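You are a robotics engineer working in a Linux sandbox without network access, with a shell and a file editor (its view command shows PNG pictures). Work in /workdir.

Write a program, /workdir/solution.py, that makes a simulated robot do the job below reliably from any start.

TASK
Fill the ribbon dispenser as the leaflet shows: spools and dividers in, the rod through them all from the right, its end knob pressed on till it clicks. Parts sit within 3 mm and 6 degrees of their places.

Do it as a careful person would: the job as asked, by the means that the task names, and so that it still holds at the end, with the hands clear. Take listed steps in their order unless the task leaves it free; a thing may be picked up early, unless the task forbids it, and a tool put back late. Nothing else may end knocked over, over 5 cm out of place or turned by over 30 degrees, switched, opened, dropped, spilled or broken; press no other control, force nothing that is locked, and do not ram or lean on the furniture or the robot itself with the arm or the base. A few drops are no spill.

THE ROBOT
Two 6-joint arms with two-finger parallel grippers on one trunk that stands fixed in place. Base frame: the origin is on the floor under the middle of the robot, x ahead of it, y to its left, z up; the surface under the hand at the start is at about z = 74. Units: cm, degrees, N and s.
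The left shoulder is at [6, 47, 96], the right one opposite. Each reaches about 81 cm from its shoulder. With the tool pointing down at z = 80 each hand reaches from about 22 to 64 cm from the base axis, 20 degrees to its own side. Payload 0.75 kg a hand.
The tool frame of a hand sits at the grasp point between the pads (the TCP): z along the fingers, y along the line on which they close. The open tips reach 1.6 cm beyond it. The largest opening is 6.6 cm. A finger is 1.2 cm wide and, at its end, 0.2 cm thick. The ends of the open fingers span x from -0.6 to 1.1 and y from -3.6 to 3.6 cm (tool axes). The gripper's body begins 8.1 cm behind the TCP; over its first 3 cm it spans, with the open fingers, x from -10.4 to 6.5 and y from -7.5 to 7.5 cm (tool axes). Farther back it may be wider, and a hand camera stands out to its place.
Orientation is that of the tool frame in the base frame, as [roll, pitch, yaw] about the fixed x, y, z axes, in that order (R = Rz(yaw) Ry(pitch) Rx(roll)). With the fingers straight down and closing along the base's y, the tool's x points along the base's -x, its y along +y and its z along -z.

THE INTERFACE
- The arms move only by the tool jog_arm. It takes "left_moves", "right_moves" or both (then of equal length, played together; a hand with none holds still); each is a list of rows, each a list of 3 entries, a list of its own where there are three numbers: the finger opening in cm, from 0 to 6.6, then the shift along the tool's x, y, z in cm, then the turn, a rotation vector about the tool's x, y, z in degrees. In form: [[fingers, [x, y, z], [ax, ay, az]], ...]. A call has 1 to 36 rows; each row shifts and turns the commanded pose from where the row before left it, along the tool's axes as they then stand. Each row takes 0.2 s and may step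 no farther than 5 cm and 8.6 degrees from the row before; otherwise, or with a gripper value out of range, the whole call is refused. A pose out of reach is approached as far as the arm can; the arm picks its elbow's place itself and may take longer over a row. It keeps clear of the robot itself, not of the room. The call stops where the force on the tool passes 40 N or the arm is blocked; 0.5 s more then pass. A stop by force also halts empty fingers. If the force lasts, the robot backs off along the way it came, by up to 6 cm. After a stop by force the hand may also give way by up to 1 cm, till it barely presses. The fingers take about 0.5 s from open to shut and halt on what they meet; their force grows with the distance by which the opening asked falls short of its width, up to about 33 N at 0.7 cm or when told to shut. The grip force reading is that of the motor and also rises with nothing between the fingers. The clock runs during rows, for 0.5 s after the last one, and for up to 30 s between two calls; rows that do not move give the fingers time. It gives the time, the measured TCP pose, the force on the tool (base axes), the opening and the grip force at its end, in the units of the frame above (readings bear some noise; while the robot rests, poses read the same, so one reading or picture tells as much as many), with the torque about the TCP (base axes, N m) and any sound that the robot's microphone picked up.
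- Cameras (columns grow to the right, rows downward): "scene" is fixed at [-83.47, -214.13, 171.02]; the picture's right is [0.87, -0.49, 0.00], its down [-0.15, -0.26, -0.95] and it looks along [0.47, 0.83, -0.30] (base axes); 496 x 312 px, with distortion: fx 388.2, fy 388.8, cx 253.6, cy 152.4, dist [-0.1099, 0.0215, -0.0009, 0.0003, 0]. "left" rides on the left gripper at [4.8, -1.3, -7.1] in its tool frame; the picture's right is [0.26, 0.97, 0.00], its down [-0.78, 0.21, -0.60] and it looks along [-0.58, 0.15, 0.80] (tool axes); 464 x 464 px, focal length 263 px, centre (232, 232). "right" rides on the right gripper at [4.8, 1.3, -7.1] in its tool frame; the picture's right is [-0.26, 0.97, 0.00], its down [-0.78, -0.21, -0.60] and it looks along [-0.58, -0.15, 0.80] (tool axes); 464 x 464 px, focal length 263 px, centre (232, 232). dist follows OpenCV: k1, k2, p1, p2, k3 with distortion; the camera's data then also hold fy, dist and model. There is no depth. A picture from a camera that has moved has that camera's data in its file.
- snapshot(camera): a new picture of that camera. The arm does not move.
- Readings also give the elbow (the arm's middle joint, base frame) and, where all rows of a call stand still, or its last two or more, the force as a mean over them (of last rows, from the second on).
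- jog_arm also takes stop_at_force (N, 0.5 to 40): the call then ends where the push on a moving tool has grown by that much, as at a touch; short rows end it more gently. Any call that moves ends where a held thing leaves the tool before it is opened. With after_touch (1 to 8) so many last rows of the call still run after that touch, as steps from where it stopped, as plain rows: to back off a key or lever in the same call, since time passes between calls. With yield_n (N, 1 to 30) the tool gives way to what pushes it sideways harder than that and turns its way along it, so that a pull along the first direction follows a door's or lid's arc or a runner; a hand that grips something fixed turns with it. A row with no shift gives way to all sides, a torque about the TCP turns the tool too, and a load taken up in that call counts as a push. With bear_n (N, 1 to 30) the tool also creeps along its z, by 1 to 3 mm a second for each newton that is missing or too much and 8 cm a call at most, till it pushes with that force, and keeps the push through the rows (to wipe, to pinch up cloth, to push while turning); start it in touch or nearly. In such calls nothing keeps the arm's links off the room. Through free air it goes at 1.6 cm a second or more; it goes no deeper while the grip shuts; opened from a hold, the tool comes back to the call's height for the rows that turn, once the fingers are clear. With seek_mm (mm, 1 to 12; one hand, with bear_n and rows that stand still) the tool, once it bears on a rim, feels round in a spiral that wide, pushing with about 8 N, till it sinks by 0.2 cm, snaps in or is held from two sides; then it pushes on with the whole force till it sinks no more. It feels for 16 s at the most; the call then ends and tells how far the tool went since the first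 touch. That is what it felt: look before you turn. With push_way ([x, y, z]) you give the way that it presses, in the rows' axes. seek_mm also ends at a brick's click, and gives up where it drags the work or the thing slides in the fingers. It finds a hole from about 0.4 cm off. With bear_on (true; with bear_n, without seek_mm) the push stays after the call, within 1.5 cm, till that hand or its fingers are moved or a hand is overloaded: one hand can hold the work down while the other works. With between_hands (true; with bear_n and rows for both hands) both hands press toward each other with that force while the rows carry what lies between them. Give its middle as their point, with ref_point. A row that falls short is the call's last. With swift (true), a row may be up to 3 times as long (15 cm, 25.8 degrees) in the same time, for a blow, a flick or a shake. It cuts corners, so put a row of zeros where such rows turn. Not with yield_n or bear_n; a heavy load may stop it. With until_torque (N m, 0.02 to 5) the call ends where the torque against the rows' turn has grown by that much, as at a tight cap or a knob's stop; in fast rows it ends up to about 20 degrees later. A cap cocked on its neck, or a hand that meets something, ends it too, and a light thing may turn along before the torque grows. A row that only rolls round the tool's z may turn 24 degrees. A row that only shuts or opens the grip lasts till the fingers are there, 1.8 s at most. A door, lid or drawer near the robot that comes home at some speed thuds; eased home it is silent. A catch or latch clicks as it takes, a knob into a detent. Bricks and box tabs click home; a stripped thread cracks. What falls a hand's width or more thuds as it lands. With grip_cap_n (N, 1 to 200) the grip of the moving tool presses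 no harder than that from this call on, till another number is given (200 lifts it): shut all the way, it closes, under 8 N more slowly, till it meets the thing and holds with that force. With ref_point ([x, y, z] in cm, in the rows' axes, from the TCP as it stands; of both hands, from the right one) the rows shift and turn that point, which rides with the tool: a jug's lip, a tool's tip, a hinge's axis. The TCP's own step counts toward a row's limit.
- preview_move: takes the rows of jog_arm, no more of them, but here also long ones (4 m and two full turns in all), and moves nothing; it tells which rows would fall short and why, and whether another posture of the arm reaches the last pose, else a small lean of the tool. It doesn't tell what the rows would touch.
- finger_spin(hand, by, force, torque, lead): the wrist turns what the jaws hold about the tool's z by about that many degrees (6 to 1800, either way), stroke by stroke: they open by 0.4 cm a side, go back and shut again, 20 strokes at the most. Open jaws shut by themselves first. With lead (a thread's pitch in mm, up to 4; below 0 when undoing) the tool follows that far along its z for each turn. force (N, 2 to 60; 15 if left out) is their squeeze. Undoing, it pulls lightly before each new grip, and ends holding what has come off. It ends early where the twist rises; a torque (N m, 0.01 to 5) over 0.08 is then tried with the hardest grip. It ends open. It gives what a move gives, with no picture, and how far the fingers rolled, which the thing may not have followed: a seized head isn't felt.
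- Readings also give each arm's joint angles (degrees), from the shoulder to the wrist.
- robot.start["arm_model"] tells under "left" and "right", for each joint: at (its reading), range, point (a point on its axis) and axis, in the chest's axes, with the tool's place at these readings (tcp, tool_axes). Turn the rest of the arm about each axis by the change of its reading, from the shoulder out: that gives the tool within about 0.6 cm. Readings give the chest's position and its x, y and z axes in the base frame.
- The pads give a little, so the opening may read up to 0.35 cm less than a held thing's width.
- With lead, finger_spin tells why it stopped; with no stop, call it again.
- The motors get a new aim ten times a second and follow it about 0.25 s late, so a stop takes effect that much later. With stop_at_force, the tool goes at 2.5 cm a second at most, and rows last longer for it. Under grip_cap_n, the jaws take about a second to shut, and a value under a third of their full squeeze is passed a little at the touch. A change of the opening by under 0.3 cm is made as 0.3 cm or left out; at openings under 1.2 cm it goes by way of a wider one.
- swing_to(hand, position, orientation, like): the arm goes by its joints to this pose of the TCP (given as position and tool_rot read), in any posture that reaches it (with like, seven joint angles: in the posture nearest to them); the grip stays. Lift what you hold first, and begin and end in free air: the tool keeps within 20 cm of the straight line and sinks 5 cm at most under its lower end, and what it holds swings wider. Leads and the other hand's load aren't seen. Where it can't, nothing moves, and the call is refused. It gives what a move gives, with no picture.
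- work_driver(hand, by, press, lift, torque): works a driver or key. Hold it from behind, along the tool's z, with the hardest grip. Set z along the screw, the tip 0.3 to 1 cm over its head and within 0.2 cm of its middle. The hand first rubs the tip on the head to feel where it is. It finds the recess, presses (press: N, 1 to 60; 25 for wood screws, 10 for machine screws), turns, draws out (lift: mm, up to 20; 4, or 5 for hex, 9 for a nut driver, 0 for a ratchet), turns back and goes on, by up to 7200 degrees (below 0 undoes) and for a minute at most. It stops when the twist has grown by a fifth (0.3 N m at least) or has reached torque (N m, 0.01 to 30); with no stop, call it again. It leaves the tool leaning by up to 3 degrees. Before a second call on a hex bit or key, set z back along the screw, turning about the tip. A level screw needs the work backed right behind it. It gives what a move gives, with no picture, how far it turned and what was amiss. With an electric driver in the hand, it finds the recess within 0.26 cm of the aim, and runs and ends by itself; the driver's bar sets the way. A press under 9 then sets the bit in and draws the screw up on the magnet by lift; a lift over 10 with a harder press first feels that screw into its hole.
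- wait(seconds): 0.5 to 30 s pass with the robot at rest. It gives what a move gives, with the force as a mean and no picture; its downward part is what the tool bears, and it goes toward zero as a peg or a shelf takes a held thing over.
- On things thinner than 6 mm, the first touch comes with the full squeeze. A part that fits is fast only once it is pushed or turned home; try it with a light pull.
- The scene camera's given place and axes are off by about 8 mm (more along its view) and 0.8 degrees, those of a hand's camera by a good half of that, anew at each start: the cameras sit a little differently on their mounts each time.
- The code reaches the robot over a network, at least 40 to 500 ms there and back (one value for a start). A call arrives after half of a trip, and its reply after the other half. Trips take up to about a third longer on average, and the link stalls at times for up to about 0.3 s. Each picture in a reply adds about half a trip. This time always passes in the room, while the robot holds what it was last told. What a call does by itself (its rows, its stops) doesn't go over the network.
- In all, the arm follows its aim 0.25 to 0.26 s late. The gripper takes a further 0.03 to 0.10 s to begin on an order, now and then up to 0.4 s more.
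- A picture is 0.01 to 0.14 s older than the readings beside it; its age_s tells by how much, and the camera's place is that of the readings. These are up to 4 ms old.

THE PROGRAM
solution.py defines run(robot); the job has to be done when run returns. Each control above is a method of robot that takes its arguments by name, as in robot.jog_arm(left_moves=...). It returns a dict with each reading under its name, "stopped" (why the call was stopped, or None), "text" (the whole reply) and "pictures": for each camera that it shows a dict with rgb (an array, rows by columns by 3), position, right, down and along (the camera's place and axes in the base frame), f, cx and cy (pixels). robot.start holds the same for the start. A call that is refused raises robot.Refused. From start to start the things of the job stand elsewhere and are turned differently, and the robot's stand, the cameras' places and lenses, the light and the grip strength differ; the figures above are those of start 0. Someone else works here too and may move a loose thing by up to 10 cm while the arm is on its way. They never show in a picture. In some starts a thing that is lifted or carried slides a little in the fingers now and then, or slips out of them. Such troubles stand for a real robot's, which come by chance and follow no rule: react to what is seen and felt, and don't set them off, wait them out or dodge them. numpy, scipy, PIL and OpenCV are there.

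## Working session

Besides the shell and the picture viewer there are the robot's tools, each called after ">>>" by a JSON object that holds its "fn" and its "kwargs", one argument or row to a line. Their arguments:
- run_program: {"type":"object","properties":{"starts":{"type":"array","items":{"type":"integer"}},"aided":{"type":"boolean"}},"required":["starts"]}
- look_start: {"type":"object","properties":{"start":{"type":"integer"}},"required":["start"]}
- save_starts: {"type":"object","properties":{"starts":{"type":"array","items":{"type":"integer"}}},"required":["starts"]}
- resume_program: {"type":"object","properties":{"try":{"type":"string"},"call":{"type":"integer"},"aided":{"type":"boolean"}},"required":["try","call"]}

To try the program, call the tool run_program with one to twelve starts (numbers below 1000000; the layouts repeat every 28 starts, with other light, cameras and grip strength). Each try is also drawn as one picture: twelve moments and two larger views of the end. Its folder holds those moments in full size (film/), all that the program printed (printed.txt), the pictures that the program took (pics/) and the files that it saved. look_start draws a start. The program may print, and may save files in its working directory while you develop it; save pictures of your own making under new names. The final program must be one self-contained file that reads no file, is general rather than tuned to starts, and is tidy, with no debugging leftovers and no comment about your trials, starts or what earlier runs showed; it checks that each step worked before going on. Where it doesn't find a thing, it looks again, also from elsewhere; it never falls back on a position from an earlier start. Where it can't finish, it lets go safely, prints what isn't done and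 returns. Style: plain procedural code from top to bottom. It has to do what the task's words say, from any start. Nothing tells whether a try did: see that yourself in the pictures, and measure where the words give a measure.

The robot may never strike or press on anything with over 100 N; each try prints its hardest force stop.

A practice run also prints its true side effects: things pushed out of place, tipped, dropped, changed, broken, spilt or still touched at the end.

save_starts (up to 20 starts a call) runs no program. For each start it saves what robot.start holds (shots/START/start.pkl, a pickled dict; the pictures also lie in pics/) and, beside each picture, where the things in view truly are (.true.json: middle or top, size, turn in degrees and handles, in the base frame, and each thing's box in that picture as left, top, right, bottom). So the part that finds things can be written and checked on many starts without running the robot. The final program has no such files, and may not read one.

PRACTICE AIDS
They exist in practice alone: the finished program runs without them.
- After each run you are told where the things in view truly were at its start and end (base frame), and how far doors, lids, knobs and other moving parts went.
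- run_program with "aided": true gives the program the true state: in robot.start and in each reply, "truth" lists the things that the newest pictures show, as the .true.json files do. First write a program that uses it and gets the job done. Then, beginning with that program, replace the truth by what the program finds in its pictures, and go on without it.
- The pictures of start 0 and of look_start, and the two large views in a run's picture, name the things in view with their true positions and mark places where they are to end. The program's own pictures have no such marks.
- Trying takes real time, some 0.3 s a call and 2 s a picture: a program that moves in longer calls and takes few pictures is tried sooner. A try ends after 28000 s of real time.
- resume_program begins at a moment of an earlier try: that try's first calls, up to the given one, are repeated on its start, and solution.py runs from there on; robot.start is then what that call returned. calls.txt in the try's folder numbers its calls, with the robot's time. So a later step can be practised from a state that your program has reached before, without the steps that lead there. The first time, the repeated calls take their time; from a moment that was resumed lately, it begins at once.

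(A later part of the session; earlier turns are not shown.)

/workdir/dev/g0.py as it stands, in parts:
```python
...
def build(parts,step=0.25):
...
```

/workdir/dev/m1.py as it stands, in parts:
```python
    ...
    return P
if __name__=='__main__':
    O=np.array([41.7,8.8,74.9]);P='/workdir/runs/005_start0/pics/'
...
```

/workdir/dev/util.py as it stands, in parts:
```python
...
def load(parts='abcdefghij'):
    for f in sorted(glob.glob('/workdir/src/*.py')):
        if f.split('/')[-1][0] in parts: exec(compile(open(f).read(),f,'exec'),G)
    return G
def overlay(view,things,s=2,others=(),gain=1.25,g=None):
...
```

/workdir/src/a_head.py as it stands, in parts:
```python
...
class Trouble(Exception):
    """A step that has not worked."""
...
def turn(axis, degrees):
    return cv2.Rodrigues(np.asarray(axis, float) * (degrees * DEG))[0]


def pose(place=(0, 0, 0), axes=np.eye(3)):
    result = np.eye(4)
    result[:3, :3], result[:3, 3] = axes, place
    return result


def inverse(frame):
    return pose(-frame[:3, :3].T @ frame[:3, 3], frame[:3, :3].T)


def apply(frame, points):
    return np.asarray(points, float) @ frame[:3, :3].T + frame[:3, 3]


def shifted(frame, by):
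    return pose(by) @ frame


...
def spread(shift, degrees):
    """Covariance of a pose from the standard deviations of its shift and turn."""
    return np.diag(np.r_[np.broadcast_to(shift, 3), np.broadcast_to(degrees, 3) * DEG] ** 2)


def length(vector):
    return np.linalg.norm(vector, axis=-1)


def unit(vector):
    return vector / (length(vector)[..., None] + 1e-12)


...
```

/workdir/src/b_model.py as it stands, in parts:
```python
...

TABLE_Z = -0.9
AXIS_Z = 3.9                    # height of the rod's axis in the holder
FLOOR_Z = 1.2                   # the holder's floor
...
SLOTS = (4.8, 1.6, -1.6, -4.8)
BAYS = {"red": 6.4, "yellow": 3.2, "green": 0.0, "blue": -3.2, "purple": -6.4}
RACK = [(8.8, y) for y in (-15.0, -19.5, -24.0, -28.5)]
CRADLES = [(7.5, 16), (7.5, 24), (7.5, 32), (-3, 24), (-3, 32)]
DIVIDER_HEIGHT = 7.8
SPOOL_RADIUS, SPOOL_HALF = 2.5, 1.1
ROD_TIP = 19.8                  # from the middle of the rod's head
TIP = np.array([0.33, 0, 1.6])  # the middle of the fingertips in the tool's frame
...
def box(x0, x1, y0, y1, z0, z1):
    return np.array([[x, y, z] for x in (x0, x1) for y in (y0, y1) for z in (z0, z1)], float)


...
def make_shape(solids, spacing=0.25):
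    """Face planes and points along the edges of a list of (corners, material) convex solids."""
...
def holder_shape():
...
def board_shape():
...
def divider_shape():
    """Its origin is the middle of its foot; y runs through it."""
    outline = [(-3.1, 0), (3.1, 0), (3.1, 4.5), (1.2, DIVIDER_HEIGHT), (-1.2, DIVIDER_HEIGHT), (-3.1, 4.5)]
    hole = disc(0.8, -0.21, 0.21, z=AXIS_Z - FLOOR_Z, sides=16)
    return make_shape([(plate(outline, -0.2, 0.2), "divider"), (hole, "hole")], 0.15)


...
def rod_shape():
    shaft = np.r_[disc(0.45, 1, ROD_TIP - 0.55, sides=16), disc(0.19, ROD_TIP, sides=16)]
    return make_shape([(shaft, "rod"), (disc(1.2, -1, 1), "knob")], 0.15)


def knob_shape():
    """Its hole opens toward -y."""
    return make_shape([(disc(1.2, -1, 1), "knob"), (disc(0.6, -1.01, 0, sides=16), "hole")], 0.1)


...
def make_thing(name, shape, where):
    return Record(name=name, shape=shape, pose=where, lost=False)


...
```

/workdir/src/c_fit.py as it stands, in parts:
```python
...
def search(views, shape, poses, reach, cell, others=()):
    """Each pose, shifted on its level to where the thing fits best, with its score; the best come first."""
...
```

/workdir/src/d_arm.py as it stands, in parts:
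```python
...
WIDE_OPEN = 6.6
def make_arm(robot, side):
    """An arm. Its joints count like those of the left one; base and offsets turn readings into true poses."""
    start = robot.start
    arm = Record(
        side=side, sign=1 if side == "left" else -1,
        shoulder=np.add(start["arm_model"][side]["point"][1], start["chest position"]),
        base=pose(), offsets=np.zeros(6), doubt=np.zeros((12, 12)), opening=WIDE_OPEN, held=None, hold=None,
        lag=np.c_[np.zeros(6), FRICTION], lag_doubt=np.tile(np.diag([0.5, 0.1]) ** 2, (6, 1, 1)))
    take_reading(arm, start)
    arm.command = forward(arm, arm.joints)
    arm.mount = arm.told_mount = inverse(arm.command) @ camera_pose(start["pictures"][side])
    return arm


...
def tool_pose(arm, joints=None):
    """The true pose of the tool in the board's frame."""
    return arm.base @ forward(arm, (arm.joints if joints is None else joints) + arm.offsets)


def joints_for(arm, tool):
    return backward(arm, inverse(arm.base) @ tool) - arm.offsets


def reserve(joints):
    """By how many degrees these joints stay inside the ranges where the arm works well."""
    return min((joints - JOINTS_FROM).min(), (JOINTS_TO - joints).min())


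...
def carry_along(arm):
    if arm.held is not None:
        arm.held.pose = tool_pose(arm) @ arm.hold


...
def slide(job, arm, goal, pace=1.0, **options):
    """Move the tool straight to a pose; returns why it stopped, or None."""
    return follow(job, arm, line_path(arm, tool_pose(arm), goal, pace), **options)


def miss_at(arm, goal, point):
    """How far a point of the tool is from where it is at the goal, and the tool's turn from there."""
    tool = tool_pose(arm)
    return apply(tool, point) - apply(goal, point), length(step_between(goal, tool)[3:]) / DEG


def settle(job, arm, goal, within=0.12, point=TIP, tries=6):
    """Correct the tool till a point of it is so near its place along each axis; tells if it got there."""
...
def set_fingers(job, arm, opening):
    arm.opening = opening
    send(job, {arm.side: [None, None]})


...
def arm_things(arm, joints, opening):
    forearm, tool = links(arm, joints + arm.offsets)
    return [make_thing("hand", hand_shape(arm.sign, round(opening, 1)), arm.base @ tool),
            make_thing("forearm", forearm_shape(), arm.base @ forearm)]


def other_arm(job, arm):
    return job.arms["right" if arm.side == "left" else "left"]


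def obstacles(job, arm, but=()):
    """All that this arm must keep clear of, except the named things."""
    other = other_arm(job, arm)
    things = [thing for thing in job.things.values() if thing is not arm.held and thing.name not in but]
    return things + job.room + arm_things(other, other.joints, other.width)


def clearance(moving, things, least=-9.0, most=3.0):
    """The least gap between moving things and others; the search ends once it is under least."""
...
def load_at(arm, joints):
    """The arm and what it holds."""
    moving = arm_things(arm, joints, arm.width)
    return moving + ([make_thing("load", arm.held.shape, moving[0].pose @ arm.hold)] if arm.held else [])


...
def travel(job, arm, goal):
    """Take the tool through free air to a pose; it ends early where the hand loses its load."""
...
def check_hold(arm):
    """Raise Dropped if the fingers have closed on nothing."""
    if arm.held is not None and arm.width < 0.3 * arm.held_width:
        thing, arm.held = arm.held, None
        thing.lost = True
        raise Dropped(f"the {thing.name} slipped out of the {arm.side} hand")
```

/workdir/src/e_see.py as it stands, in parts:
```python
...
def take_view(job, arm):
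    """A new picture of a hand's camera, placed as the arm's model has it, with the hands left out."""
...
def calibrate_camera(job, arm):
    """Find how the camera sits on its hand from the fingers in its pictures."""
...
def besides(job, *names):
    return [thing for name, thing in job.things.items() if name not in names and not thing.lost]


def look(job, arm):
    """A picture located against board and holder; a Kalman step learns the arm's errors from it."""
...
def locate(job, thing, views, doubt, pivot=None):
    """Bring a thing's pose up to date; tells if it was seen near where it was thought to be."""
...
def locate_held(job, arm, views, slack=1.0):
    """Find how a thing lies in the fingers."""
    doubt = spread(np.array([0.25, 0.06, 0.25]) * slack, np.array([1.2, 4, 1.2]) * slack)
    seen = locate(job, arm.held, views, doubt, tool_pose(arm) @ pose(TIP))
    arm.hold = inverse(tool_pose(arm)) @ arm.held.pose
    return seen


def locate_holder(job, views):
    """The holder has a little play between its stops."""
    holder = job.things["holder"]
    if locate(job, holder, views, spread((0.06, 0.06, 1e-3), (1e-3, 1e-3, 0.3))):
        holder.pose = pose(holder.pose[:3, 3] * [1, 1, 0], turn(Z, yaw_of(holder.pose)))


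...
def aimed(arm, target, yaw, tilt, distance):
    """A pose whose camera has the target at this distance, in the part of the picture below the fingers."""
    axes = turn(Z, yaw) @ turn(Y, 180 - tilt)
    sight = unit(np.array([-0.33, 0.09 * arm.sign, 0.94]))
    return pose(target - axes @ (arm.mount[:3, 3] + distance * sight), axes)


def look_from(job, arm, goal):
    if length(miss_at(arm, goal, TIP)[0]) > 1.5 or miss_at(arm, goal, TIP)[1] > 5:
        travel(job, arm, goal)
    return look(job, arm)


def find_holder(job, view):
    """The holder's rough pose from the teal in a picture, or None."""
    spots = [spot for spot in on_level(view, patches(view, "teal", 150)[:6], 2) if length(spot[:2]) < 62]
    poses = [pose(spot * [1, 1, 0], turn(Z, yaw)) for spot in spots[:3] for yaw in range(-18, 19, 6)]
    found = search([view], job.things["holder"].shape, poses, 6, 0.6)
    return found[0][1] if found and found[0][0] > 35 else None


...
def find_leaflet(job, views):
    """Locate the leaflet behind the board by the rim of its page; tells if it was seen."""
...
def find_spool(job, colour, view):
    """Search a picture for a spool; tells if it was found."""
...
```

View /workdir/v/a.png

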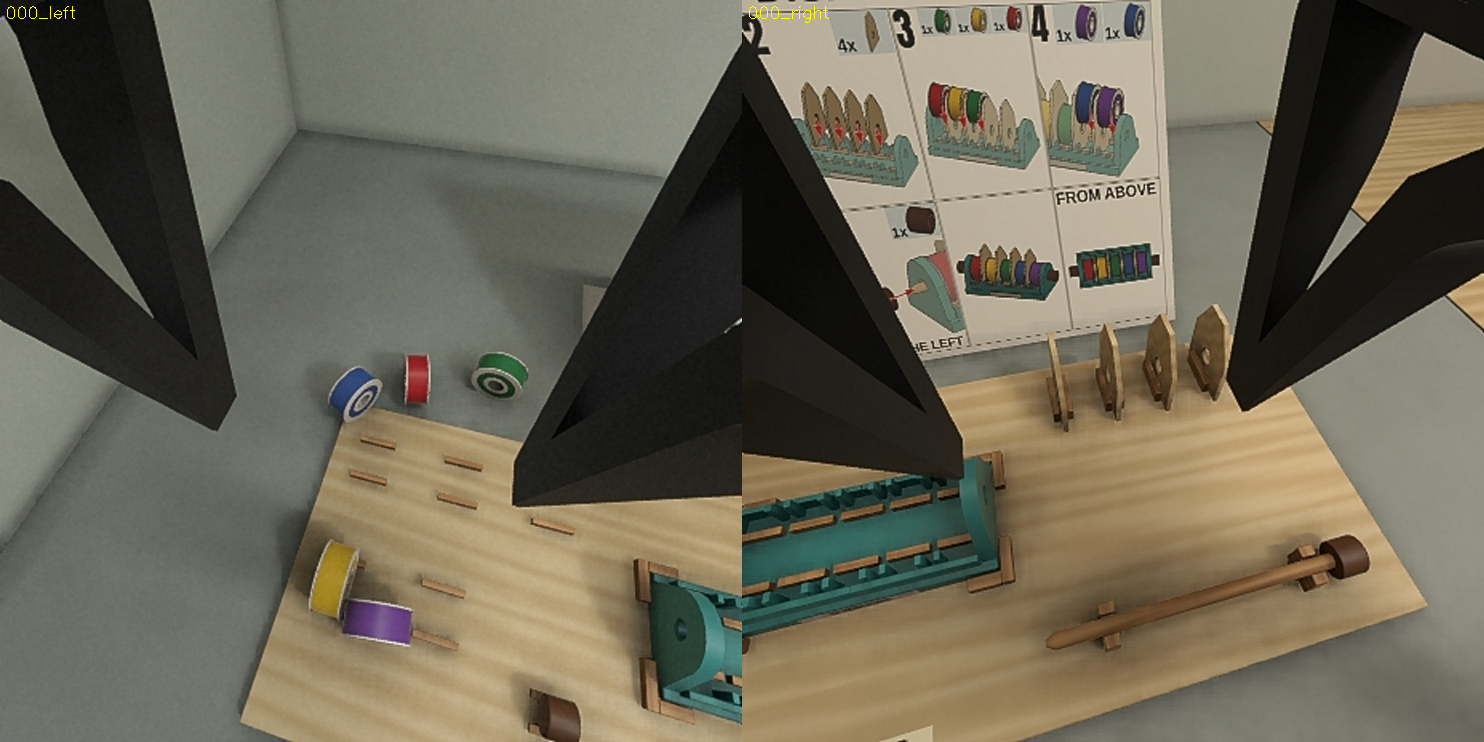

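```bash
cd /workdir && cat > src/f_hand.py <<'E'
# ---------------------------------------------------------------- handling things

def leaning(tilt, yaw=0):
    """The direction that points so many degrees ahead of straight down."""
    return turn(Z, yaw) @ turn(Y, -tilt) @ -Z


def pinch(tip, approach, closing):
    """The tool's pose with its fingertips at a place."""
    axes = np.c_[np.cross(closing, approach), closing, approach]
    return pose(tip - axes @ TIP, axes)


def backed(tool, distance):
    return tool @ pose(-distance * Z)


def holding(arm, where):
    """The tool's pose that has its load at this pose."""
    return where @ inverse(arm.hold)


def must(stopped, what):
    if stopped:
        raise Trouble(f"{what} was stopped: {stopped}")


def shut_on(job, arm, thing, width):
    """Close on a thing of this width; the fingers centre it and square its nearest axis."""
    opening = arm.opening
    set_fingers(job, arm, 0.0)
    if not width - 0.42 < arm.width < width + 0.3:
        set_fingers(job, arm, opening)
        raise Trouble(f"the {arm.side} hand missed the {thing.name}")
    arm.held, arm.held_width, arm.hold = thing, arm.width, inverse(tool_pose(arm)) @ thing.pose
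    axis = arm.hold[:3, 1]
    wanted = np.sign(axis[1]) * Y if abs(axis[1]) > 0.7 else unit(axis * [1, 0, 1])
    square = Rotation.from_rotvec(np.cross(axis, wanted)).as_matrix()
    arm.hold = pose(TIP) @ pose(axes=square) @ pose(-TIP) @ arm.hold
    arm.hold[1, 3] = 0
    carry_along(arm)


def let_go(job, arm, opening):
    arm.held = None
    set_fingers(job, arm, opening)


def bring(job, arm, where, pace=1.0, **options):
    """Move the load straight to a pose; returns why it stopped, or None."""
    stopped = slide(job, arm, holding(arm, where), pace, **options)
    check_hold(arm)
    return stopped


def steady(job, arm, where, within, point=(0, 0, 0), tries=6):
    """Correct till a point of the load is so near its place; tells if it got there."""
    return settle(job, arm, holding(arm, where), within, apply(arm.hold, point), tries)
E
cat >> src/e_see.py <<'E'


def viewpoints(job, arm, target, yaw, tilt, distance, avoid=()):
    """Free poses within reach that look at a target, the nearest to the wish first."""
    things = obstacles(job, arm) + list(avoid)
    changes = product(range(-45, 46, 15), range(-30, 31, 10), range(0, 21, 3))
    for around, over, farther in sorted(changes, key=lambda change: length(np.divide(change, (15, 10, 3)))):
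        goal = aimed(arm, target, yaw + around, tilt + over, distance + farther)
        joints = joints_for(arm, goal)
        if reserve(joints) > 3 and clearance(load_at(arm, joints), things, 4, 4) >= 4:
            yield goal


def watch(job, arm, *wish, avoid=()):
    """Take a hand to where its camera sees a target."""
    goal = next(viewpoints(job, arm, *wish, avoid=avoid), None)
    if goal is None:
        raise Trouble(f"the {arm.side} hand finds no place to look from")
    go_near(job, arm, goal)
E
python3 - <<'E'
import re
p='/workdir/src/e_see.py';s=open(p).read()
s=s.replace('''def look_from(job, arm, goal):
    if length(miss_at(arm, goal, TIP)[0]) > 1.5 or miss_at(arm, goal, TIP)[1] > 5:
        travel(job, arm, goal)
    return look(job, arm)
''','''def go_near(job, arm, goal):
    shift, angle = miss_at(arm, goal, TIP)
    if length(shift) > 1.5 or angle > 5:
        travel(job, arm, goal)
''')
open(p,'w').write(s)
E
cat > src/g_start.py <<'E'
# ---------------------------------------------------------------- finding the kit

def make_job(robot):
    """Until the holder is found, the board's frame lies under the robot's origin."""
    arms = {side: make_arm(robot, side) for side in ("left", "right")}
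    job = Record(robot=robot, arms=arms, things={}, room=[], done=[], **arms)
    for arm in arms.values():
        arm.base = pose((0, 0, TABLE_Z - SURFACE_Z))
    furnish(job, [box(18, 90, -70, 70, -9, 9)])
    return job


def furnish(job, blocks):
    """The robot's own deck and the given blocks are the fixed obstacles."""
    deck = apply(job.left.base, box(-20, 18.5, -55, 55, 60, 84.5))
    job.room = [make_thing("room", make_shape([(corners, "table")], 2), pose()) for corners in [deck, *blocks]]


def find_kit(job):
    """Find the holder and make it the origin; the fixtures stand at known places beside it."""
    holder = make_thing("holder", holder_shape(), pose())
    travel(job, job.right, pinch((34, -22, 24), -Z, Y))
    for x, y in ((34, 15), (30, 5), (38, 28), (28, 40), (46, 18)):
        travel(job, job.left, pinch((x, y, 24), -Z, Y))
        for arm in job.arms.values():
            arm.calibrated = arm.calibrated or calibrate_camera(job, arm)
        where = find_holder(take_view(job, job.left), holder.shape)
        if where is None:
            continue
        start = job.left.base
        job.things = {"holder": holder, "board": make_thing("board", board_shape(), pose())}
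        job.left.base, job.left.doubt = inverse(where) @ start, first_doubt(1.5, 3)
        if look(job, job.left).located:
            break
        job.things, job.left.base = {}, start
    else:
        raise Trouble("the holder is not to be seen")
    job.right.base, job.right.doubt = job.left.base, first_doubt(1.2, 1.5)
    furnish(job, [box(-24, 58, -70, 57, -9, TABLE_Z), box(58, 70, -70, 57, 0, 70), box(-24, 58, 57, 70, 0, 70)])
    for number, (x, y) in enumerate(RACK):
        job.things[f"divider {number + 1}"] = make_thing(f"divider {number + 1}", divider_shape(), pose((x, y, 0)))
    job.things["rod"] = make_thing("rod", rod_shape(), pose(ROD_REST))
    job.things["knob"] = make_thing("knob", knob_shape(), pose(KNOB_REST))


def first_doubt(shift, yaw):
    """Covariance of an arm's base and of its joints' offsets before it has seen the kit."""
    return np.diag(np.r_[shift, shift, 0.5, 0.2 * DEG, 0.2 * DEG, yaw * DEG, 0.5, 0.4, 0.6, 2, 2, 1] ** 2)


def survey(job):
    """Locate both arms, then the leaflet and the spools, which stand in the arms' way."""
    views = []
    for arm, y in ((job.right, -19), (job.left, 11)):
        for x, z in ((-6, 22), (-10, 26), (-3, 19)):
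            go_near(job, arm, pinch((x, y, z), -Z, Y))
            view = look(job, arm)
            if view.located:
                break
        else:
            raise Trouble(f"the {arm.side} camera does not see the kit")
        views.append(view)
    for y in (28, 18, 36):
        travel(job, job.left, pinch((-5, y, 24), -Z, Y))
        views.append(look(job, job.left))
        if "leaflet" not in job.things:
            find_leaflet(job, views)
        for colour, view in product(BAYS, views[:0:-1]):
            if colour not in job.things:
                find_spool(job, colour, view)
        if all(name in job.things for name in ("leaflet", *BAYS)):
            break
    for name, thing in job.things.items():
        if name.startswith("divider"):
            locate(job, thing, views[:2], spread((0.2, 0.05, 0.02), (1, 0.2, 1)))
E
cat > src/h_divider.py <<'E'
# ---------------------------------------------------------------- the dividers

DIVIDER_GRIP = pinch((-0.9, 0, 5.4), leaning(50), Y)
HAND_OVER = pose((-8.5, -2, 5), turn(Z, 90))
ABOUT_FACE = pose(axes=turn(Z, 180))


def reach_for_divider(job, arm, divider, locate_it):
    """Approach a divider by the camera and pinch it at its slanted edge."""
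    set_fingers(job, arm, 1.9)
    travel(job, arm, backed(divider.pose @ DIVIDER_GRIP, 5))
    for distance in (2.6, 0):
        if not locate_it([look(job, arm)]):
            raise Trouble(f"the {divider.name} is not where it was")
        must(slide(job, arm, backed(divider.pose @ DIVIDER_GRIP, distance)), "the approach")
    settle(job, arm, divider.pose @ DIVIDER_GRIP, (0.2, 0.15, 0.2))
    shut_on(job, arm, divider, 0.4)


def fetch_divider(job, divider):
    """The right hand takes a divider from the rack and gives it to the left one, which reaches the holder."""
    left, right = job.left, job.right
    go_near(job, left, backed(HAND_OVER @ ABOUT_FACE @ DIVIDER_GRIP, 10))
    doubt = spread((0.15, 0.1, 0.05), (1.2, 0.3, 1))
    reach_for_divider(job, right, divider, lambda views: locate(job, divider, views, doubt))
    must(bring(job, right, shifted(divider.pose, 3 * Z)), "the lift")
    locate_held(job, right, [look(job, right), look(job, left)])
    travel(job, right, holding(right, HAND_OVER))
    look(job, right)
    right.hold = right.hold @ ABOUT_FACE
    carry_along(right)
    reach_for_divider(job, left, divider, lambda views: locate_held(job, right, views))
    let_go(job, right, 1.9)
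    must(slide(job, right, backed(tool_pose(right), 7), 2), "the retreat")


def seat_of(job, y, z):
    return job.things["holder"].pose @ pose((0, y, z))


def look_with_both(job, arm, slack=1.0):
    """Locate the holder and an arm's load with both cameras; tells if the load was seen."""
    views = [look(job, other_arm(job, arm)), look(job, arm)]
    locate_holder(job, views)
    return locate_held(job, arm, views, slack)


def insert_divider(job, divider, slot):
    left = job.left
    hover = joints_for(left, holding(left, seat_of(job, slot, 4.2)))
    set_fingers(job, job.right, WIDE_OPEN)
    watch(job, job.right, seat_of(job, slot, 4)[:3, 3], 70, 30, 24, avoid=load_at(left, hover))
    travel(job, left, tool_pose(left, hover))
    look_with_both(job, left)
    steady(job, left, seat_of(job, slot, 3.6), (0.12, 0.1, 0.15))
    look_with_both(job, left, 0.5)
    steady(job, left, seat_of(job, slot, 3.6), (0.12, 0.1, 0.15))
    steady(job, left, seat_of(job, slot, 2.65), (0.05, 0.15, 0.2))
    bring(job, left, seat_of(job, slot, FLOOR_Z + 0.05), 0.5)
    look_with_both(job, left)
    let_go(job, left, 1.5)
    must(slide(job, left, backed(tool_pose(left), 5), 2), "the retreat")
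    views = [look(job, job.right)]
    locate(job, divider, views, spread(0.1, 2))


def place_divider(job, number):
    divider = job.things[f"divider {number + 1}"]
    fetch_divider(job, divider)
    insert_divider(job, divider, SLOTS[number])
E
python3 - <<'E'
p='/workdir/src/b_model.py';s=open(p).read()
s=s.replace("TABLE_Z = -0.9\n","SURFACE_Z = 74.0                # the table's top in the robot's frame\nTABLE_Z = -0.9\n")
s=s.replace("DIVIDER_HEIGHT = 7.8\n","ROD_REST, KNOB_REST = (-9.1, -31, 2.0), (-7, 15.5, 1.36)\nDIVIDER_HEIGHT = 7.8\n")
open(p,'w').write(s)
p='/workdir/src/e_see.py';s=open(p).read()
s=s.replace("def find_holder(job, view):","def find_holder(view, shape):").replace('search([view], job.things["holder"].shape, poses, 6, 0.6)','search([view], shape, poses, 6, 0.6)')
s=s.replace("if length(spot[:2]) < 62]","if length(spot[:2]) < 62]")
open(p,'w').write(s)
p='/workdir/src/d_arm.py';s=open(p).read()
s=s.replace("held=None, hold=None,\n","held=None, hold=None,\n        calibrated=False,\n")
open(p,'w').write(s)
E
cat > build.py <<'E'
# usage: build.py [tail file]  -> solution.py
import sys,glob
parts=[open(f).read().rstrip('\n') for f in sorted(glob.glob('/workdir/src/*.py'))]
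s='\n\n\n'.join(parts)+'\n'
for f in sys.argv[1:]: s+='\n\n'+open(f).read()
compile(s,'solution.py','exec')
open('/workdir/solution.py','w').write(s)
print(len(s.splitlines()),'lines')
E
cat > dev/hooks.py <<'E'
# ---- dev hooks
import sys,time,pickle,traceback
sys.path.insert(0,'/workdir/dev')
import util as _u
np.set_printoptions(suppress=True,linewidth=200,precision=2)
DEV=Record(n=0,t0=time.time(),log=open('log.txt','w'),pic=0,job=None,sim=0,truth=None,cpu=0)
def say(*a):
    print(f'[{DEV.n}]',*a,file=DEV.log,flush=True)
def tell(*a):
    print(f'[{DEV.n}]',*a);say(*a)
def p6(P):
    return f"{P[:3,3]} r{(Rotation.from_matrix(P[:3,:3]).as_euler('xyz',degrees=True)).round(1)}"
class Proxy:
    def __init__(s,r): s.r=r;s.start=r.start;s.Refused=r.Refused
    def __getattr__(s,k):
        f=getattr(s.r,k)
        def g(**kw):
            r=f(**kw);DEV.n+=1;DEV.sim=r.get('time',DEV.sim);DEV.last=r
            if 'truth' in r: DEV.truth=r['truth']
            if k!='snapshot':
                sides=[h for h in ('left','right') if h+'_moves' in kw]
                t=r['text'];extra=[l for l in t.split('\n') if any(w in l.lower() for w in ('sound','click','thud','stopped','left the','slid'))]
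                say('   ',k,' '.join(f"{h} {len(kw[h+'_moves'])} rows w{r[h+'_gripper_width']} gf{r[h+'_gripper_force']} F{r[h+'_force']}" for h in sides),{a:b for a,b in kw.items() if 'moves' not in a} or '',r['stopped'] or '',[e[:200] for e in extra] or '')
            return r
        return g
def _wrap(name,after):
    f=globals()[name]
    def g(*a,**k):
        r=f(*a,**k);after(r,*a,**k);return r
    globals()[name]=g
def _al(r,*a): DEV.fit=r
_wrap('align',_al)
def _lk(v,job,arm):
    DEV.pic+=1;v.tag=f'{DEV.n:03d}{arm.side[0]}';f=DEV.fit
    say(f'look {v.tag} share {f.share:.2f} sup {f.support:.0f} step {f.step[:3]} {f.step[3:]/DEG} off {arm.offsets} tool {p6(tool_pose(arm))}')
    DEV.views=getattr(DEV,'views',[])[-3:]+[v];_draw(job,v)
def _draw(job,v):
    if DRAW and hasattr(v,'tag'): cv2.imwrite(f'o{v.tag}.jpg',_u.overlay(v,besides(job),2,g=globals()),[1,88])
_wrap('look',_lk)
def _lo(r,job,thing,views,*a):
    f=DEV.fit;say(f'locate {thing.name} {r} share {f.share:.2f} sup {f.support:.0f} step {f.step[:3]} {f.step[3:]/DEG} -> {p6(thing.pose)}')
    if thing.name!='holder':
        for v in views: _draw(job,v)
_wrap('locate',_lo)
def _fs(r,job,c,v):
    say('find_spool',c,r,p6(job.things[c].pose) if r else '')
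    if r: _draw(job,v)
_wrap('find_spool',_fs)
def _sl(r,job,arm,goal,*a,**k):
    s,an=miss_at(arm,goal,TIP);say(f'  move {arm.side} miss {s} {an:.1f} tip {apply(tool_pose(arm),TIP)}'+(f' load {p6(arm.held.pose)}' if arm.held else ''))
_wrap('slide',_sl);_wrap('travel',_sl)
def _cc(r,job,arm): say('calibrate',arm.side,r,f'{DEV.fit.share:.2f}',DEV.fit.step[:3],DEV.fit.step[3:]/DEG)
_wrap('calibrate_camera',_cc)
def checkpoint(job,tag):
    r,job.robot=job.robot,None
    pickle.dump((job,DEV.n),open(f'ck_{tag}.pkl','wb'));job.robot=r
    say(f'=== checkpoint {tag} call {DEV.n} real {time.time()-DEV.t0:.0f} cpu {time.process_time():.0f} sim {DEV.sim}')
def restore(robot,path):
    job,DEV.n=pickle.load(open('/workdir/runs/'+path,'rb'));job.robot=Proxy(robot)
    return job
DRAW=True
E
cat > dev/main.py <<'E'
def run(robot):
    job=make_job(Proxy(robot))
    try:
        find_kit(job);survey(job);checkpoint(job,'survey')
        for n in range(1):
            place_divider(job,n);checkpoint(job,f'div{n}')
    except Exception:
        tell(traceback.format_exc()[-900:])
E
python3 build.py dev/hooks.py dev/main.py
cat > dev/r1.py <<'E'
from util import *
globals().update(load())
np.set_printoptions(suppress=True,linewidth=200,precision=1)
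class R: start=pickle.load(open('/workdir/shots/0/start.pkl','rb'))
def mk(hx,hy):
    job=make_job(R)
    for a in job.arms.values(): a.base=pose((-hx,-hy,-74.9))
    job.things={"holder":make_thing("holder",holder_shape(),pose()),"board":make_thing("board",board_shape(),pose())}
    furnish(job,[box(-24, 58, -70, 57, -9, TABLE_Z), box(58, 70, -70, 57, 0, 70), box(-24, 58, 57, 70, 0, 70)])
    for n,(x,y) in enumerate(RACK): job.things[f'divider {n+1}']=make_thing(f'divider {n+1}',divider_shape(),pose((x,y,0)))
    job.things["rod"] = make_thing("rod", rod_shape(), pose(ROD_REST));job.things["knob"] = make_thing("knob", knob_shape(), pose(KNOB_REST))
    return job
if __name__=='__main__':
  for hx,hy in product((36.7,46.7),(3.8,13.8)):
    job=mk(hx,hy);L,Rr=job.left,job.right;print('==',hx,hy)
    for n in range(3): job.things[f'x{n}']=make_thing('x',divider_shape(),pose((0,SLOTS[n],1.2)))
    def put(a,T,w,tag):
        a.joints=joints_for(a,T);a.width=w;t=time.time();c=clearance(arm_things(a,a.joints,w),obstacles(job,a),most=5)
        print(tag,a.joints,'res %.0f clear %.1f  %.3fs'%(reserve(a.joints),c,time.time()-t))
    put(L,backed(HAND_OVER@ABOUT_FACE@DIVIDER_GRIP,10),1.9,'L wait')
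    for n in (0,3): put(Rr,pose((*RACK[n],0))@DIVIDER_GRIP,1.9,'R pick')
    put(Rr,HAND_OVER@DIVIDER_GRIP,.3,'R ho');put(L,HAND_OVER@ABOUT_FACE@DIVIDER_GRIP,1.9,'L ho')
    put(Rr,backed(HAND_OVER@DIVIDER_GRIP,7),6.6,'R back')
    for n in (0,3):
        Lj=L.joints;hover=joints_for(L,pose((0,SLOTS[n],4.2))@DIVIDER_GRIP);t=time.time()
        g=next(viewpoints(job,Rr,np.array([0,SLOTS[n],4]),70,30,24,avoid=load_at(L,hover)));c=(g@Rr.mount)[:3,3]-[0,SLOTS[n],4];print('  cam',c,length(c).round(1),'%.2f'%(time.time()-t))
        put(Rr,g,6.6,'R watch');put(L,pose((0,SLOTS[n],1.2))@DIVIDER_GRIP,1.5,'L ins');L.joints=Lj
E
cd dev && python3 r1.py
```

```text
1327 lines
== 36.7 3.8
L wait [  42.5    3.1  128.2   75.9   35.6 -107.9] res 21 clear 5.0  0.052s
R pick [ -58.1   35.6  103.    79.5   41.4 -122. ] res 26 clear 0.7  0.025s
R pick [ -45.    23.9  128.5  108.6   34.9 -145.1] res 16 clear 0.7  0.003s
R ho [-54.9  24.1 111.8 -90.3  26.2 114.7] res 11 clear 4.8  0.026s
L ho [  51.6   20.4  118.6   93.7   28.5 -121.2] res 13 clear 1.0  0.003s
R back [-49.7  12.1 120.1 -80.5  30.1 107.6] res 15 clear 5.0  0.001s
  cam [ -4.4 -22.8  13.7] 27.0 0.02
R watch [-46.   17.1 108.1 -50.1  31.8  77.3] res 17 clear 5.0  0.001s
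L ins [ 70.7  32.1 106.8 -72.3  49.4 125.2] res 34 clear 0.5  0.027s
  cam [ -4.4 -22.8  13.7] 27.0 0.02
R watch [-34.3   7.6 122.5 -56.9  36.4  94.1] res 21 clear 5.0  0.001s
L ins [ 74.3  45.   80.4 -61.3  57.2 111.1] res 21 clear 1.0  0.003s
== 36.7 13.8
L wait [  25.    -6.1  139.6   70.6   47.4 -116.6] res 20 clear 5.0  0.001s
R pick [ -64.    48.1   76.8   64.1   50.  -105.8] res 18 clear 0.7  0.002s
R pick [ -55.4   32.1  110.5   85.9   39.2 -127.7] res 24 clear 0.7  0.003s
R ho [-61.9  36.3  88.8 -69.1  22.7  86.5] res 8 clear 3.5  0.002s
L ho [  39.    11.4  134.5   93.7   36.6 -133. ] res 22 clear 1.0  0.003s
R back [-58.5  24.2 100.3 -68.3  25.5  87.7] res 11 clear 5.0  0.001s
  cam [ -4.4 -22.8  13.7] 27.0 0.02
R watch [-54.6  29.6  87.3 -36.9  32.8  56.5] res 18 clear 5.0  0.001s
L ins [ 64.6  21.7 128.7 -87.3  43.9 139.8] res 25 clear 0.5  0.004s
  cam [ -4.4 -22.8  13.7] 27.0 0.02
R watch [-46.4  17.6 107.4 -49.7  31.7  76.5] res 17 clear 5.0  0.001s
L ins [ 70.5  31.7 107.8 -72.8  49.1 125.8] res 34 clear 1.0  0.004s
== 46.7 3.8
L wait [  32.3   15.4  110.3   66.4   45.  -103.7] res 30 clear 5.0  0.001s
R pick [ -47.9   43.8   85.8   73.5   36.4 -105.3] res 21 clear 0.7  0.003s
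R pick [ -34.6   32.1  110.5  104.2   26.7 -129.8] res 12 clear 0.7  0.003s
R ho [-44.4  33.2  94.7 -72.   35.1 101.6] res 20 clear 5.0  0.002s
L ho [  41.    29.7  101.3   75.    36.8 -108. ] res 22 clear 1.0  0.002s
R back [-39.1  22.8 102.8 -67.9  39.9 100.4] res 25 clear 5.0  0.001s
  cam [ -4.4 -22.8  13.7] 27.0 0.02
R watch [-37.1  29.2  87.9 -44.5  42.9  76. ] res 28 clear 5.0  0.001s
L ins [ 58.6  37.8  95.2 -73.2  43.1 114. ] res 28 clear 0.5  0.003s
  cam [ -4.4 -22.8  13.7] 27.0 0.02
R watch [-26.5  20.9 102.  -49.9  45.8  91. ] res 31 clear 5.0  0.001s
L ins [ 63.9  51.4  67.4 -59.8  52.8  98.8] res 15 clear 1.0  0.003s
== 46.7 13.8
L wait [  17.8    8.9  120.1   64.2   54.1 -114. ] res 39 clear 5.0  0.001s
R pick [-54.8  58.3  56.   57.1  48.2 -88.2] res 8 clear 0.7  0.002s
R pick [ -45.    40.2   93.4   80.3   33.3 -111.2] res 18 clear 0.7  0.003s
R ho [-52.2  45.8  70.4 -56.6  34.2  77.9] res 19 clear 5.0  0.002s
L ho [  29.2   21.9  115.9   76.9   43.4 -121.2] res 28 clear 1.0  0.002s
R back [-48.3  34.   83.  -58.5  36.7  82.3] res 22 clear 5.0  0.001s
  cam [ -4.4 -22.8  13.7] 27.0 0.01
R watch [-45.8  41.9  65.  -34.7  45.7  57.8] res 24 clear 5.0  0.001s
L ins [ 50.4  27.6 116.3 -91.4  36.2 129.7] res 21 clear 0.5  0.003s
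  cam [ -4.4 -22.8  13.7] 27.0 0.02
R watch [-37.5  29.6  87.2 -44.1  42.9  75.3] res 28 clear 5.0  0.001s
L ins [ 58.3  37.3  96.2 -73.8  42.7 114.6] res 28 clear 1.0  0.003s
```

>>> {"fn": "run_program", "kwargs": {
  "starts": [0]
}}

```text
start 0: the program ran to its end; ended at 101 s after 60 calls; force stops 0; side effects: none; picture: runs/010_start0/film.png
truly, at the start (base frame, cm): red satin spool middle [57.9, 38.8, 76.5], turned 104.0 degrees; yellow satin spool middle [38.7, 40.8, 77.6], turned -90.0 degrees; green satin spool middle [60.3, 30.9, 76.5], turned 167.0 degrees; blue satin spool middle [54.2, 44.0, 77.4], turned 61.0 degrees; purple satin spool middle [36.8, 37.1, 77.4], turned 7.0 degrees; spool divider middle [50.5, -6.2, 78.8], turned -90.0 degrees; spool divider middle [50.5, -10.7, 78.8], turned -90.0 degrees; spool divider middle [50.5, -15.2, 78.8], turned -90.0 degrees; spool divider middle [50.5, -19.7, 78.8], turned -90.0 degrees; spool rod middle [32.6, -12.8, 76.9], turned -180.0 degrees; end knob middle [34.7, 24.3, 76.3], turned -87.0 degrees; ribbon holder middle [41.7, 8.8, 78.1], turned -90.0 degrees; ribbon dispenser board middle [41.7, 8.8, 75.5], turned -90.0 degrees; leaflet middle [68.1, 1.1, 87.3], turned -90.0 degrees
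truly, at the end (base frame, cm): red satin spool middle [57.9, 38.8, 76.5], turned 104.0 degrees; yellow satin spool middle [38.7, 40.9, 77.6], turned -90.0 degrees; green satin spool middle [60.3, 30.9, 76.5], turned 167.0 degrees; blue satin spool middle [54.1, 44.0, 77.4], turned 61.0 degrees; purple satin spool middle [36.8, 37.1, 77.4], turned 7.0 degrees; spool divider middle [41.8, 13.7, 80.0], turned 90.0 degrees; spool divider middle [50.5, -10.7, 78.8], turned -90.0 degrees; spool divider middle [50.5, -15.2, 78.8], turned -90.0 degrees; spool divider middle [50.5, -19.7, 78.8], turned -90.0 degrees; spool rod middle [32.6, -12.8, 76.9], turned -180.0 degrees; end knob middle [34.7, 24.3, 76.3], turned -70.0 degrees; ribbon holder middle [41.7, 8.8, 78.1], turned -90.0 degrees; ribbon dispenser board middle [41.7, 8.8, 75.5], turned -90.0 degrees; leaflet middle [68.1, 1.1, 87.3], turned -90.0 degrees
```

```bash
cd /workdir
cut -c1-200 runs/010_start0/log.txt
```

```text
[1]     jog_arm right 9 rows w6.61 gf0.1 F[4.5, 3.8, 0.4]   
[1]   move right miss [-0.03 -0.04  0.06] 0.3 tip [ 33.97 -22.04  24.06]
[2]     jog_arm left 12 rows w6.61 gf0.0 F[-2.5, 4.5, -1.3]   
[2]   move left miss [ 0.2  -0.04 -0.42] 0.7 tip [34.2  14.96 23.58]
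[3]     jog_arm left 2 rows w2.59 gf0.1 F[-2.0, 3.4, -1.6]   
[5]     jog_arm left 2 rows w6.61 gf0.0 F[-3.2, 3.6, -2.1]   
[6] calibrate left True 0.84 [ 0.16 -0.21 -0.32] [ 0.15  0.02 -0.01]
[7]     jog_arm right 2 rows w2.59 gf0.0 F[3.5, 2.5, 0.3]   
[9]     jog_arm right 2 rows w6.61 gf0.1 F[1.9, 2.5, 0.4]   
[10] calibrate right True 0.90 [0.19 0.06 0.22] [-0.27  0.07  0.09]
[12] look 012l share 0.80 sup 782 step [0.97 0.94 0.19] [ 1.31 -2.05  0.65] off [-0.05  0.06  0.04  0.66  2.14  0.06] tool [-7.08  6.57 25.39] r[ 177.7   -1.9 -179.3]
[13]     jog_arm right 8 rows w6.61 gf0.1 F[-4.2, -6.1, -2.2]   
[13]   move right miss [-0.06  0.03 -0.17] 0.4 tip [ -6.06 -18.97  21.83]
[14] look 014r share 0.81 sup 592 step [-0.87  0.01 -0.1 ] [-0.44  2.06 -0.13] off [-0.16 -0.01  0.02  1.85 -0.9   0.05] tool [ -6.58 -18.97  23.32] r[-179.4    1.8 -179.9]
[15]     jog_arm left 6 rows w6.61 gf0.0 F[3.9, -4.0, 1.3]   
[15]   move left miss [-0.2   0.16  0.11] 0.5 tip [-6.2  11.16 22.11]
[16] look 016l share 0.81 sup 881 step [ 0.05  0.03 -0.04] [-0.01 -0.08  0.06] off [-0.03  0.03  0.02  0.69  2.26  0.26] tool [-5.82 11.08 23.69] r[ 179.6    0.3 -179.9]
[17]     jog_arm left 10 rows w6.61 gf0.1 F[3.2, -2.5, 0.7]   
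[17]   move left miss [ 0.05 -0.05  0.23] 0.8 tip [-4.95 27.95 24.23]
[18] look 018l share 0.73 sup 405 step [ 0.09  0.01 -0.02] [-0.03 -0.01  0.06] off [-0.02  0.02  0.04  0.69  2.26  0.54] tool [-4.55 27.91 25.8 ] r[-179.4    0.5  179.9]
[18] locate leaflet True share 0.60 sup 57 step [-0.39 -0.09 -0.  ] [ 0.    0.01 -0.5 ] -> [17.11 -7.59 -0.9 ] r[ 0.   0.  -0.5]
[18] find_spool red True [16.3  30.    1.59] r[-0.3 -0.  12.5]
[18] find_spool yellow True [-3.02 32.12  2.53] r[ 0.1 -0.  -0.4]
[18] find_spool green True [18.61 22.06  1.63] r[ 0.5 -0.  77.4]
[18] find_spool blue True [12.58 35.21  2.5 ] r[  0.2  -0.  150.8]
[18] find_spool purple True [-4.93 28.39  2.54] r[-0.4  0.1 97.3]
[18] locate divider 1 True share 0.68 sup 47 step [ 0.02 -0.01  0.  ] [0.17 0.   0.1 ] -> [  8.82 -15.01   0.  ] r[0.2 0.  0.1]
[18] locate divider 2 True share 0.75 sup 52 step [-0.01 -0.01  0.  ] [ 0.28  0.   -0.  ] -> [  8.79 -19.51   0.  ] r[ 0.3  0.  -0. ]
[18] locate divider 3 True share 0.71 sup 48 step [-0.04 -0.02  0.  ] [ 0.21 -0.   -0.17] -> [  8.76 -24.02   0.  ] r[ 0.2 -0.  -0.2]
[18] locate divider 4 True share 0.88 sup 67 step [-0.02 -0.01  0.  ] [0.16 0.   0.04] -> [  8.78 -28.51   0.  ] r[0.2 0.  0. ]
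[18] === checkpoint survey call 18 real 20 cpu 13 sim 20.6
[19]     jog_arm left 27 rows w6.61 gf0.1 F[1.7, -0.9, 1.4]   
[19]   move left miss [ 0.05  0.06 -0.08] 0.7 tip [-8.45  6.62 16.75]
[20]     jog_arm right 2 rows w1.91 gf0.2 F[-3.3, -4.3, -0.3]   
[21]     jog_arm right 17 rows w1.91 gf0.2 F[0.4, 1.5, 2.0]   
[21]   move right miss [0.1  0.03 0.01] 0.4 tip [  4.19 -15.01   8.62]
[22] look 022r share 0.72 sup 134 step [-0.16 -0.13  0.08] [ 0.87 -0.05 -0.31] off [-0.29  0.07 -0.03  1.87 -1.07 -0.87] tool [  2.99 -14.84   9.94] r[178.2  50.  178.9]
[22] locate divider 1 True share 0.79 sup 113 step [-0.02  0.03  0.  ] [ 0.16 -0.01  0.09] -> [  8.79 -14.98   0.  ] r[ 0.3 -0.   0.2]
[23]     jog_arm right 6 rows w1.91 gf0.0 F[-4.1, -4.2, 1.0]   
[23]   move right miss [-0.13  0.1  -0.02] 0.2 tip [  5.77 -14.93   7.06]
[24] look 024r share 0.77 sup 155 step [ 0.  0. -0.] [ 0.02  0.04 -0.07] off [-0.28  0.08 -0.07  1.86 -1.05 -0.9 ] tool [  4.72 -14.91   8.41] r[ 179.5   50.  -180. ]
[24] locate divider 1 True share 0.83 sup 123 step [-0.01 -0.01  0.  ] [ 0.04 -0.01 -0.02] -> [  8.78 -14.99   0.01] r[ 0.4 -0.   0.2]
[25]     jog_arm right 6 rows w1.91 gf0.1 F[-3.5, -4.3, 1.7]   
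[25]   move right miss [-0.03  0.1  -0.04] 0.2 tip [  7.84 -14.93   5.37]
[26]     jog_arm right 2 rows w0.31 gf32.6 F[-1.9, -1.8, 1.4]   
[27]     jog_arm right 6 rows w0.31 gf32.6 F[1.8, 2.5, -3.1]   
[27]   move right miss [-0.11 -0.09 -0.6 ] 0.7 tip [  7.88 -15.11   7.77] load [  8.63 -15.13   2.4 ] r[-0.3  0.4  0.3]
[28] look 028r share 0.77 sup 130 step [-0.    0.03 -0.02] [-0.05  0.05  0.  ] off [-0.28  0.1  -0.14  1.87 -1.03 -0.85] tool [  6.87 -15.08   9.17] r[-179.7   49.7 -179.4]
[29] look 029l share 0.83 sup 530 step [ 0.14 -0.14 -0.04] [ 0.03  0.35 -0.25] off [-0.02  0.   -0.28  0.8   2.65  0.34] tool [-8.54  7.54 18.  ] r[179.1  49.8  89.2]
[29] locate divider 1 True share 0.78 sup 150 step [-0.12 -0.02  0.18] [-0.29 -0.2   0.2 ] -> [  8.87 -15.08   2.49] r[0.1 0.1 0.5]
[30]     jog_arm right 34 rows w0.31 gf32.7 F[0.5, 0.8, 2.8]   
[31]     jog_arm right 8 rows w0.31 gf33.2 F[0.9, 0.5, 1.5]   
[31]   move right miss [0.15 0.2  0.07] 0.2 tip [-8.36 -2.8  10.45] load [-8.34 -1.78  5.07] r[-0.  -0.2 90. ]
[32] look 032r share 0.85 sup 544 step [ 0.01  0.09 -0.07] [-0.45 -0.07  0.14] off [-0.28  0.05 -0.11  1.91 -1.11 -0.64] tool [-8.35 -3.76 11.76] r[-179.1   49.9  -89.5]
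[33]     jog_arm left 2 rows w1.93 gf0.1 F[0.7, 0.6, 0.8]   
[34]     jog_arm left 6 rows w1.93 gf0.1 F[-3.8, 1.7, 1.8]   
[34]   move left miss [-0.05  0.17 -0.12] 0.3 tip [-8.34  3.11 13.49]
[35] look 035l share 0.85 sup 499 step [0.03 0.   0.01] [-0.09  0.01  0.03] off [-0.02 -0.01 -0.28  0.8   2.67  0.38] tool [-8.36  4.13 14.81] r[179.6  49.9  89.4]
[35] locate divider 1 True share 0.80 sup 101 step [0.09 0.07 0.01] [-0.05 -0.09 -0.13] -> [-8.33 -1.85  4.84] r[  0.4   0.1 -90.1]
[36]     jog_arm left 6 rows w1.93 gf0.1 F[-2.0, 2.2, 1.7]   
[36]   move left miss [ 0.11  0.14 -0.12] 0.2 tip [-8.25  1.17 11.8 ]
[37] look 037l share 0.87 sup 459 step [ 0.01 -0.02 -0.03] [-0.02 -0.04  0.02] off [-0.02  0.01 -0.28  0.8   2.67  0.38] tool [-8.31  2.2  13.13] r[179.5  49.9  89.4]
[37] locate divider 1 True share 0.89 sup 112 step [0.02 0.02 0.  ] [ 0.16 -0.28 -0.01] -> [-8.37 -1.87  4.77] r[  0.4   0.4 -90.2]
[38]     jog_arm left 6 rows w1.93 gf0.0 F[-1.7, 3.0, 1.2]   
[38]   move left miss [ 0.04  0.15 -0.07] 0.4 tip [-8.36 -0.85 10.11]
[39]     jog_arm left 2 rows w1.93 gf0.1 F[-2.7, 2.0, 0.0]   
[39]   move left miss [ 0.07  0.15 -0.1 ] 0.4 tip [-8.36 -0.86 10.  ]
[40]     jog_arm left 2 rows w0.31 gf32.9 F[-2.1, 3.6, 1.5]   
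[41]     jog_arm right 2 rows w1.91 gf0.1 F[-0.3, -0.4, 0.6]   
[42]     jog_arm right 7 rows w1.91 gf0.2 F[4.2, 4.5, -2.5]   
[42]   move right miss [-0.06 -0.1   0.02] 0.1 tip [-8.49 -8.31 14.67]
[43]     jog_arm right 2 rows w6.59 gf0.1 F[3.1, 2.1, -2.0]   
[44]     jog_arm right 7 rows w6.59 gf0.1 F[-5.2, -4.7, -0.6]   
[44]   move right miss [-0.01 -0.04 -0.1 ] 0.2 tip [-2.53 -8.88 13.93]
[45]     jog_arm left 34 rows w0.31 gf33.1 F[0.7, -0.1, 1.7]   
[46]     jog_arm left 7 rows w0.31 gf32.9 F[0.1, -0.7, 1.7]   
[46]   move left miss [0.01 0.11 0.05] 0.3 tip [-1.03  4.91  9.58] load [0.04 4.92 4.25] r[ 0.2 -0.3  0.1]
[47] look 047r share 0.83 sup 505 step [-0.03  0.04  0.01] [-0.17 -0.06  0.13] off [-0.26  0.07 -0.19  1.97 -1.13 -0.6 ] tool [-2.49 -9.57 15.48] r[-179.9   39.9  -95.1]
[48] look 048l share 0.86 sup 340 step [-0.02  0.03 -0.06] [0.04 0.12 0.08] off [-0.03  0.04 -0.36  0.81  2.72  0.42] tool [-2.07  4.88 10.84] r[ 179.7   49.8 -180. ]
[48] locate holder True share 0.83 sup 565 step [-0.  0.  0.] [-0.   -0.   -0.02] -> [-0.  0.  0.] r[-0. -0. -0.]
[48] locate divider 1 True share 0.83 sup 204 step [ 0.02 -0.01 -0.1 ] [ 0.18 -0.19 -0.19] -> [-0.05  4.87  4.28] r[-0.1 -0.5  0.2]
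[49]     jog_arm left 2 rows w0.31 gf32.2 F[-2.5, 3.4, 1.9]   
[49]   move left miss [ 0.05  0.33 -0.03] 0.7 tip [-0.91  5.15  8.85] load [0.04 5.17 3.57] r[0.3 0.  0.6]
[50]     jog_arm left 2 rows w0.31 gf33.4 F[-1.0, 1.8, 0.8]   
[50]   move left miss [ 0.05 -0.01 -0.02] 0.1 tip [-0.91  4.81  8.86] load [0.04 4.79 3.58] r[ 0.   0.1 -0.1]
[51] look 051r share 0.82 sup 500 step [-0.02  0.02  0.01] [-0.1  -0.03  0.08] off [-0.25  0.07 -0.22  1.99 -1.14 -0.57] tool [-2.44 -9.57 15.48] r[-179.9   39.9  -95.1]
[52] look 052l share 0.87 sup 374 step [-0.02  0.02 -0.04] [0.02 0.04 0.01] off [-0.03  0.08 -0.4   0.81  2.73  0.42] tool [-1.9   4.76 10.16] r[179.6  49.3 179.6]
[52] locate holder True share 0.83 sup 598 step [0. 0. 0.] [-0.   -0.    0.02] -> [0. 0. 0.] r[-0. -0.  0.]
[52] locate divider 1 True share 0.79 sup 196 step [ 0.01  0.   -0.03] [0.02 0.13 0.05] -> [0.01 4.75 3.6 ] r[ 0.   0.2 -0.2]
[53]     jog_arm left 2 rows w0.31 gf33.0 F[1.8, -0.6, 1.6]   
[53]   move left miss [0.07 0.   0.15] 0.2 tip [-0.86  4.82  8.06] load [0.06 4.82 2.8 ] r[ 0.2  0.1 -0.1]
[54]     jog_arm left 2 rows w0.31 gf32.8 F[0.7, -1.4, 1.6]   
[54]   move left miss [0.05 0.01 0.01] 0.4 tip [-0.88  4.82  7.92] load [0.04 4.83 2.66] r[ 0.3  0.1 -0.2]
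[55]     jog_arm left 6 rows w0.31 gf33.1 F[0.6, 1.4, 2.3]   
[55]   move left miss [ 0.07  0.04 -0.01] 0.3 tip [-0.86  4.86  6.5 ] load [0.07 4.87 1.24] r[ 0.2 -0.  -0.1]
[56] look 056r share 0.81 sup 483 step [-0.01 -0.03  0.  ] [-0.06 -0.06  0.11] off [-0.25  0.05 -0.22  2.   -1.14 -0.56] tool [-2.41 -9.58 15.47] r[-179.8   39.9  -95. ]
[57] look 057l share 0.84 sup 448 step [-0.06  0.04  0.01] [0.07 0.13 0.03] off [-0.03  0.16 -0.49  0.8   2.75  0.42] tool [-1.89  4.83  7.78] r[179.3  49.5 179.5]
[57] locate holder True share 0.82 sup 642 step [ 0.01  0.   -0.  ] [ 0.    0.   -0.09] -> [ 0.01  0.01 -0.  ] r[ 0.   0.  -0.1]
[57] locate divider 1 True share 0.84 sup 144 step [-0.01 -0.   -0.02] [-0.02  0.13  0.03] -> [0.02 4.85 1.24] r[ 0.2  0.1 -0.1]
[58]     jog_arm left 2 rows w1.51 gf0.0 F[-0.3, 1.2, 0.6]   
[59]     jog_arm left 6 rows w1.51 gf0.1 F[1.2, -3.8, -3.0]   
[59]   move left miss [ 0.07  0.05 -0.25] 0.6 tip [-4.59  4.91  9.32]
[60] look 060r share 0.82 sup 530 step [ 0.01 -0.02  0.  ] [-0.09 -0.06  0.08] off [-0.26  0.03 -0.22  2.02 -1.15 -0.55] tool [-2.39 -9.58 15.45] r[-179.7   39.9  -95. ]
[60] locate divider 1 True share 0.75 sup 77 step [-0.   -0.01  0.  ] [-0.06  0.11 -0.14] -> [0.02 4.83 1.24] r[ 0.2  0.2 -0.2]
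[60] === checkpoint div0 call 60 real 59 cpu 22 sim 100.5
```

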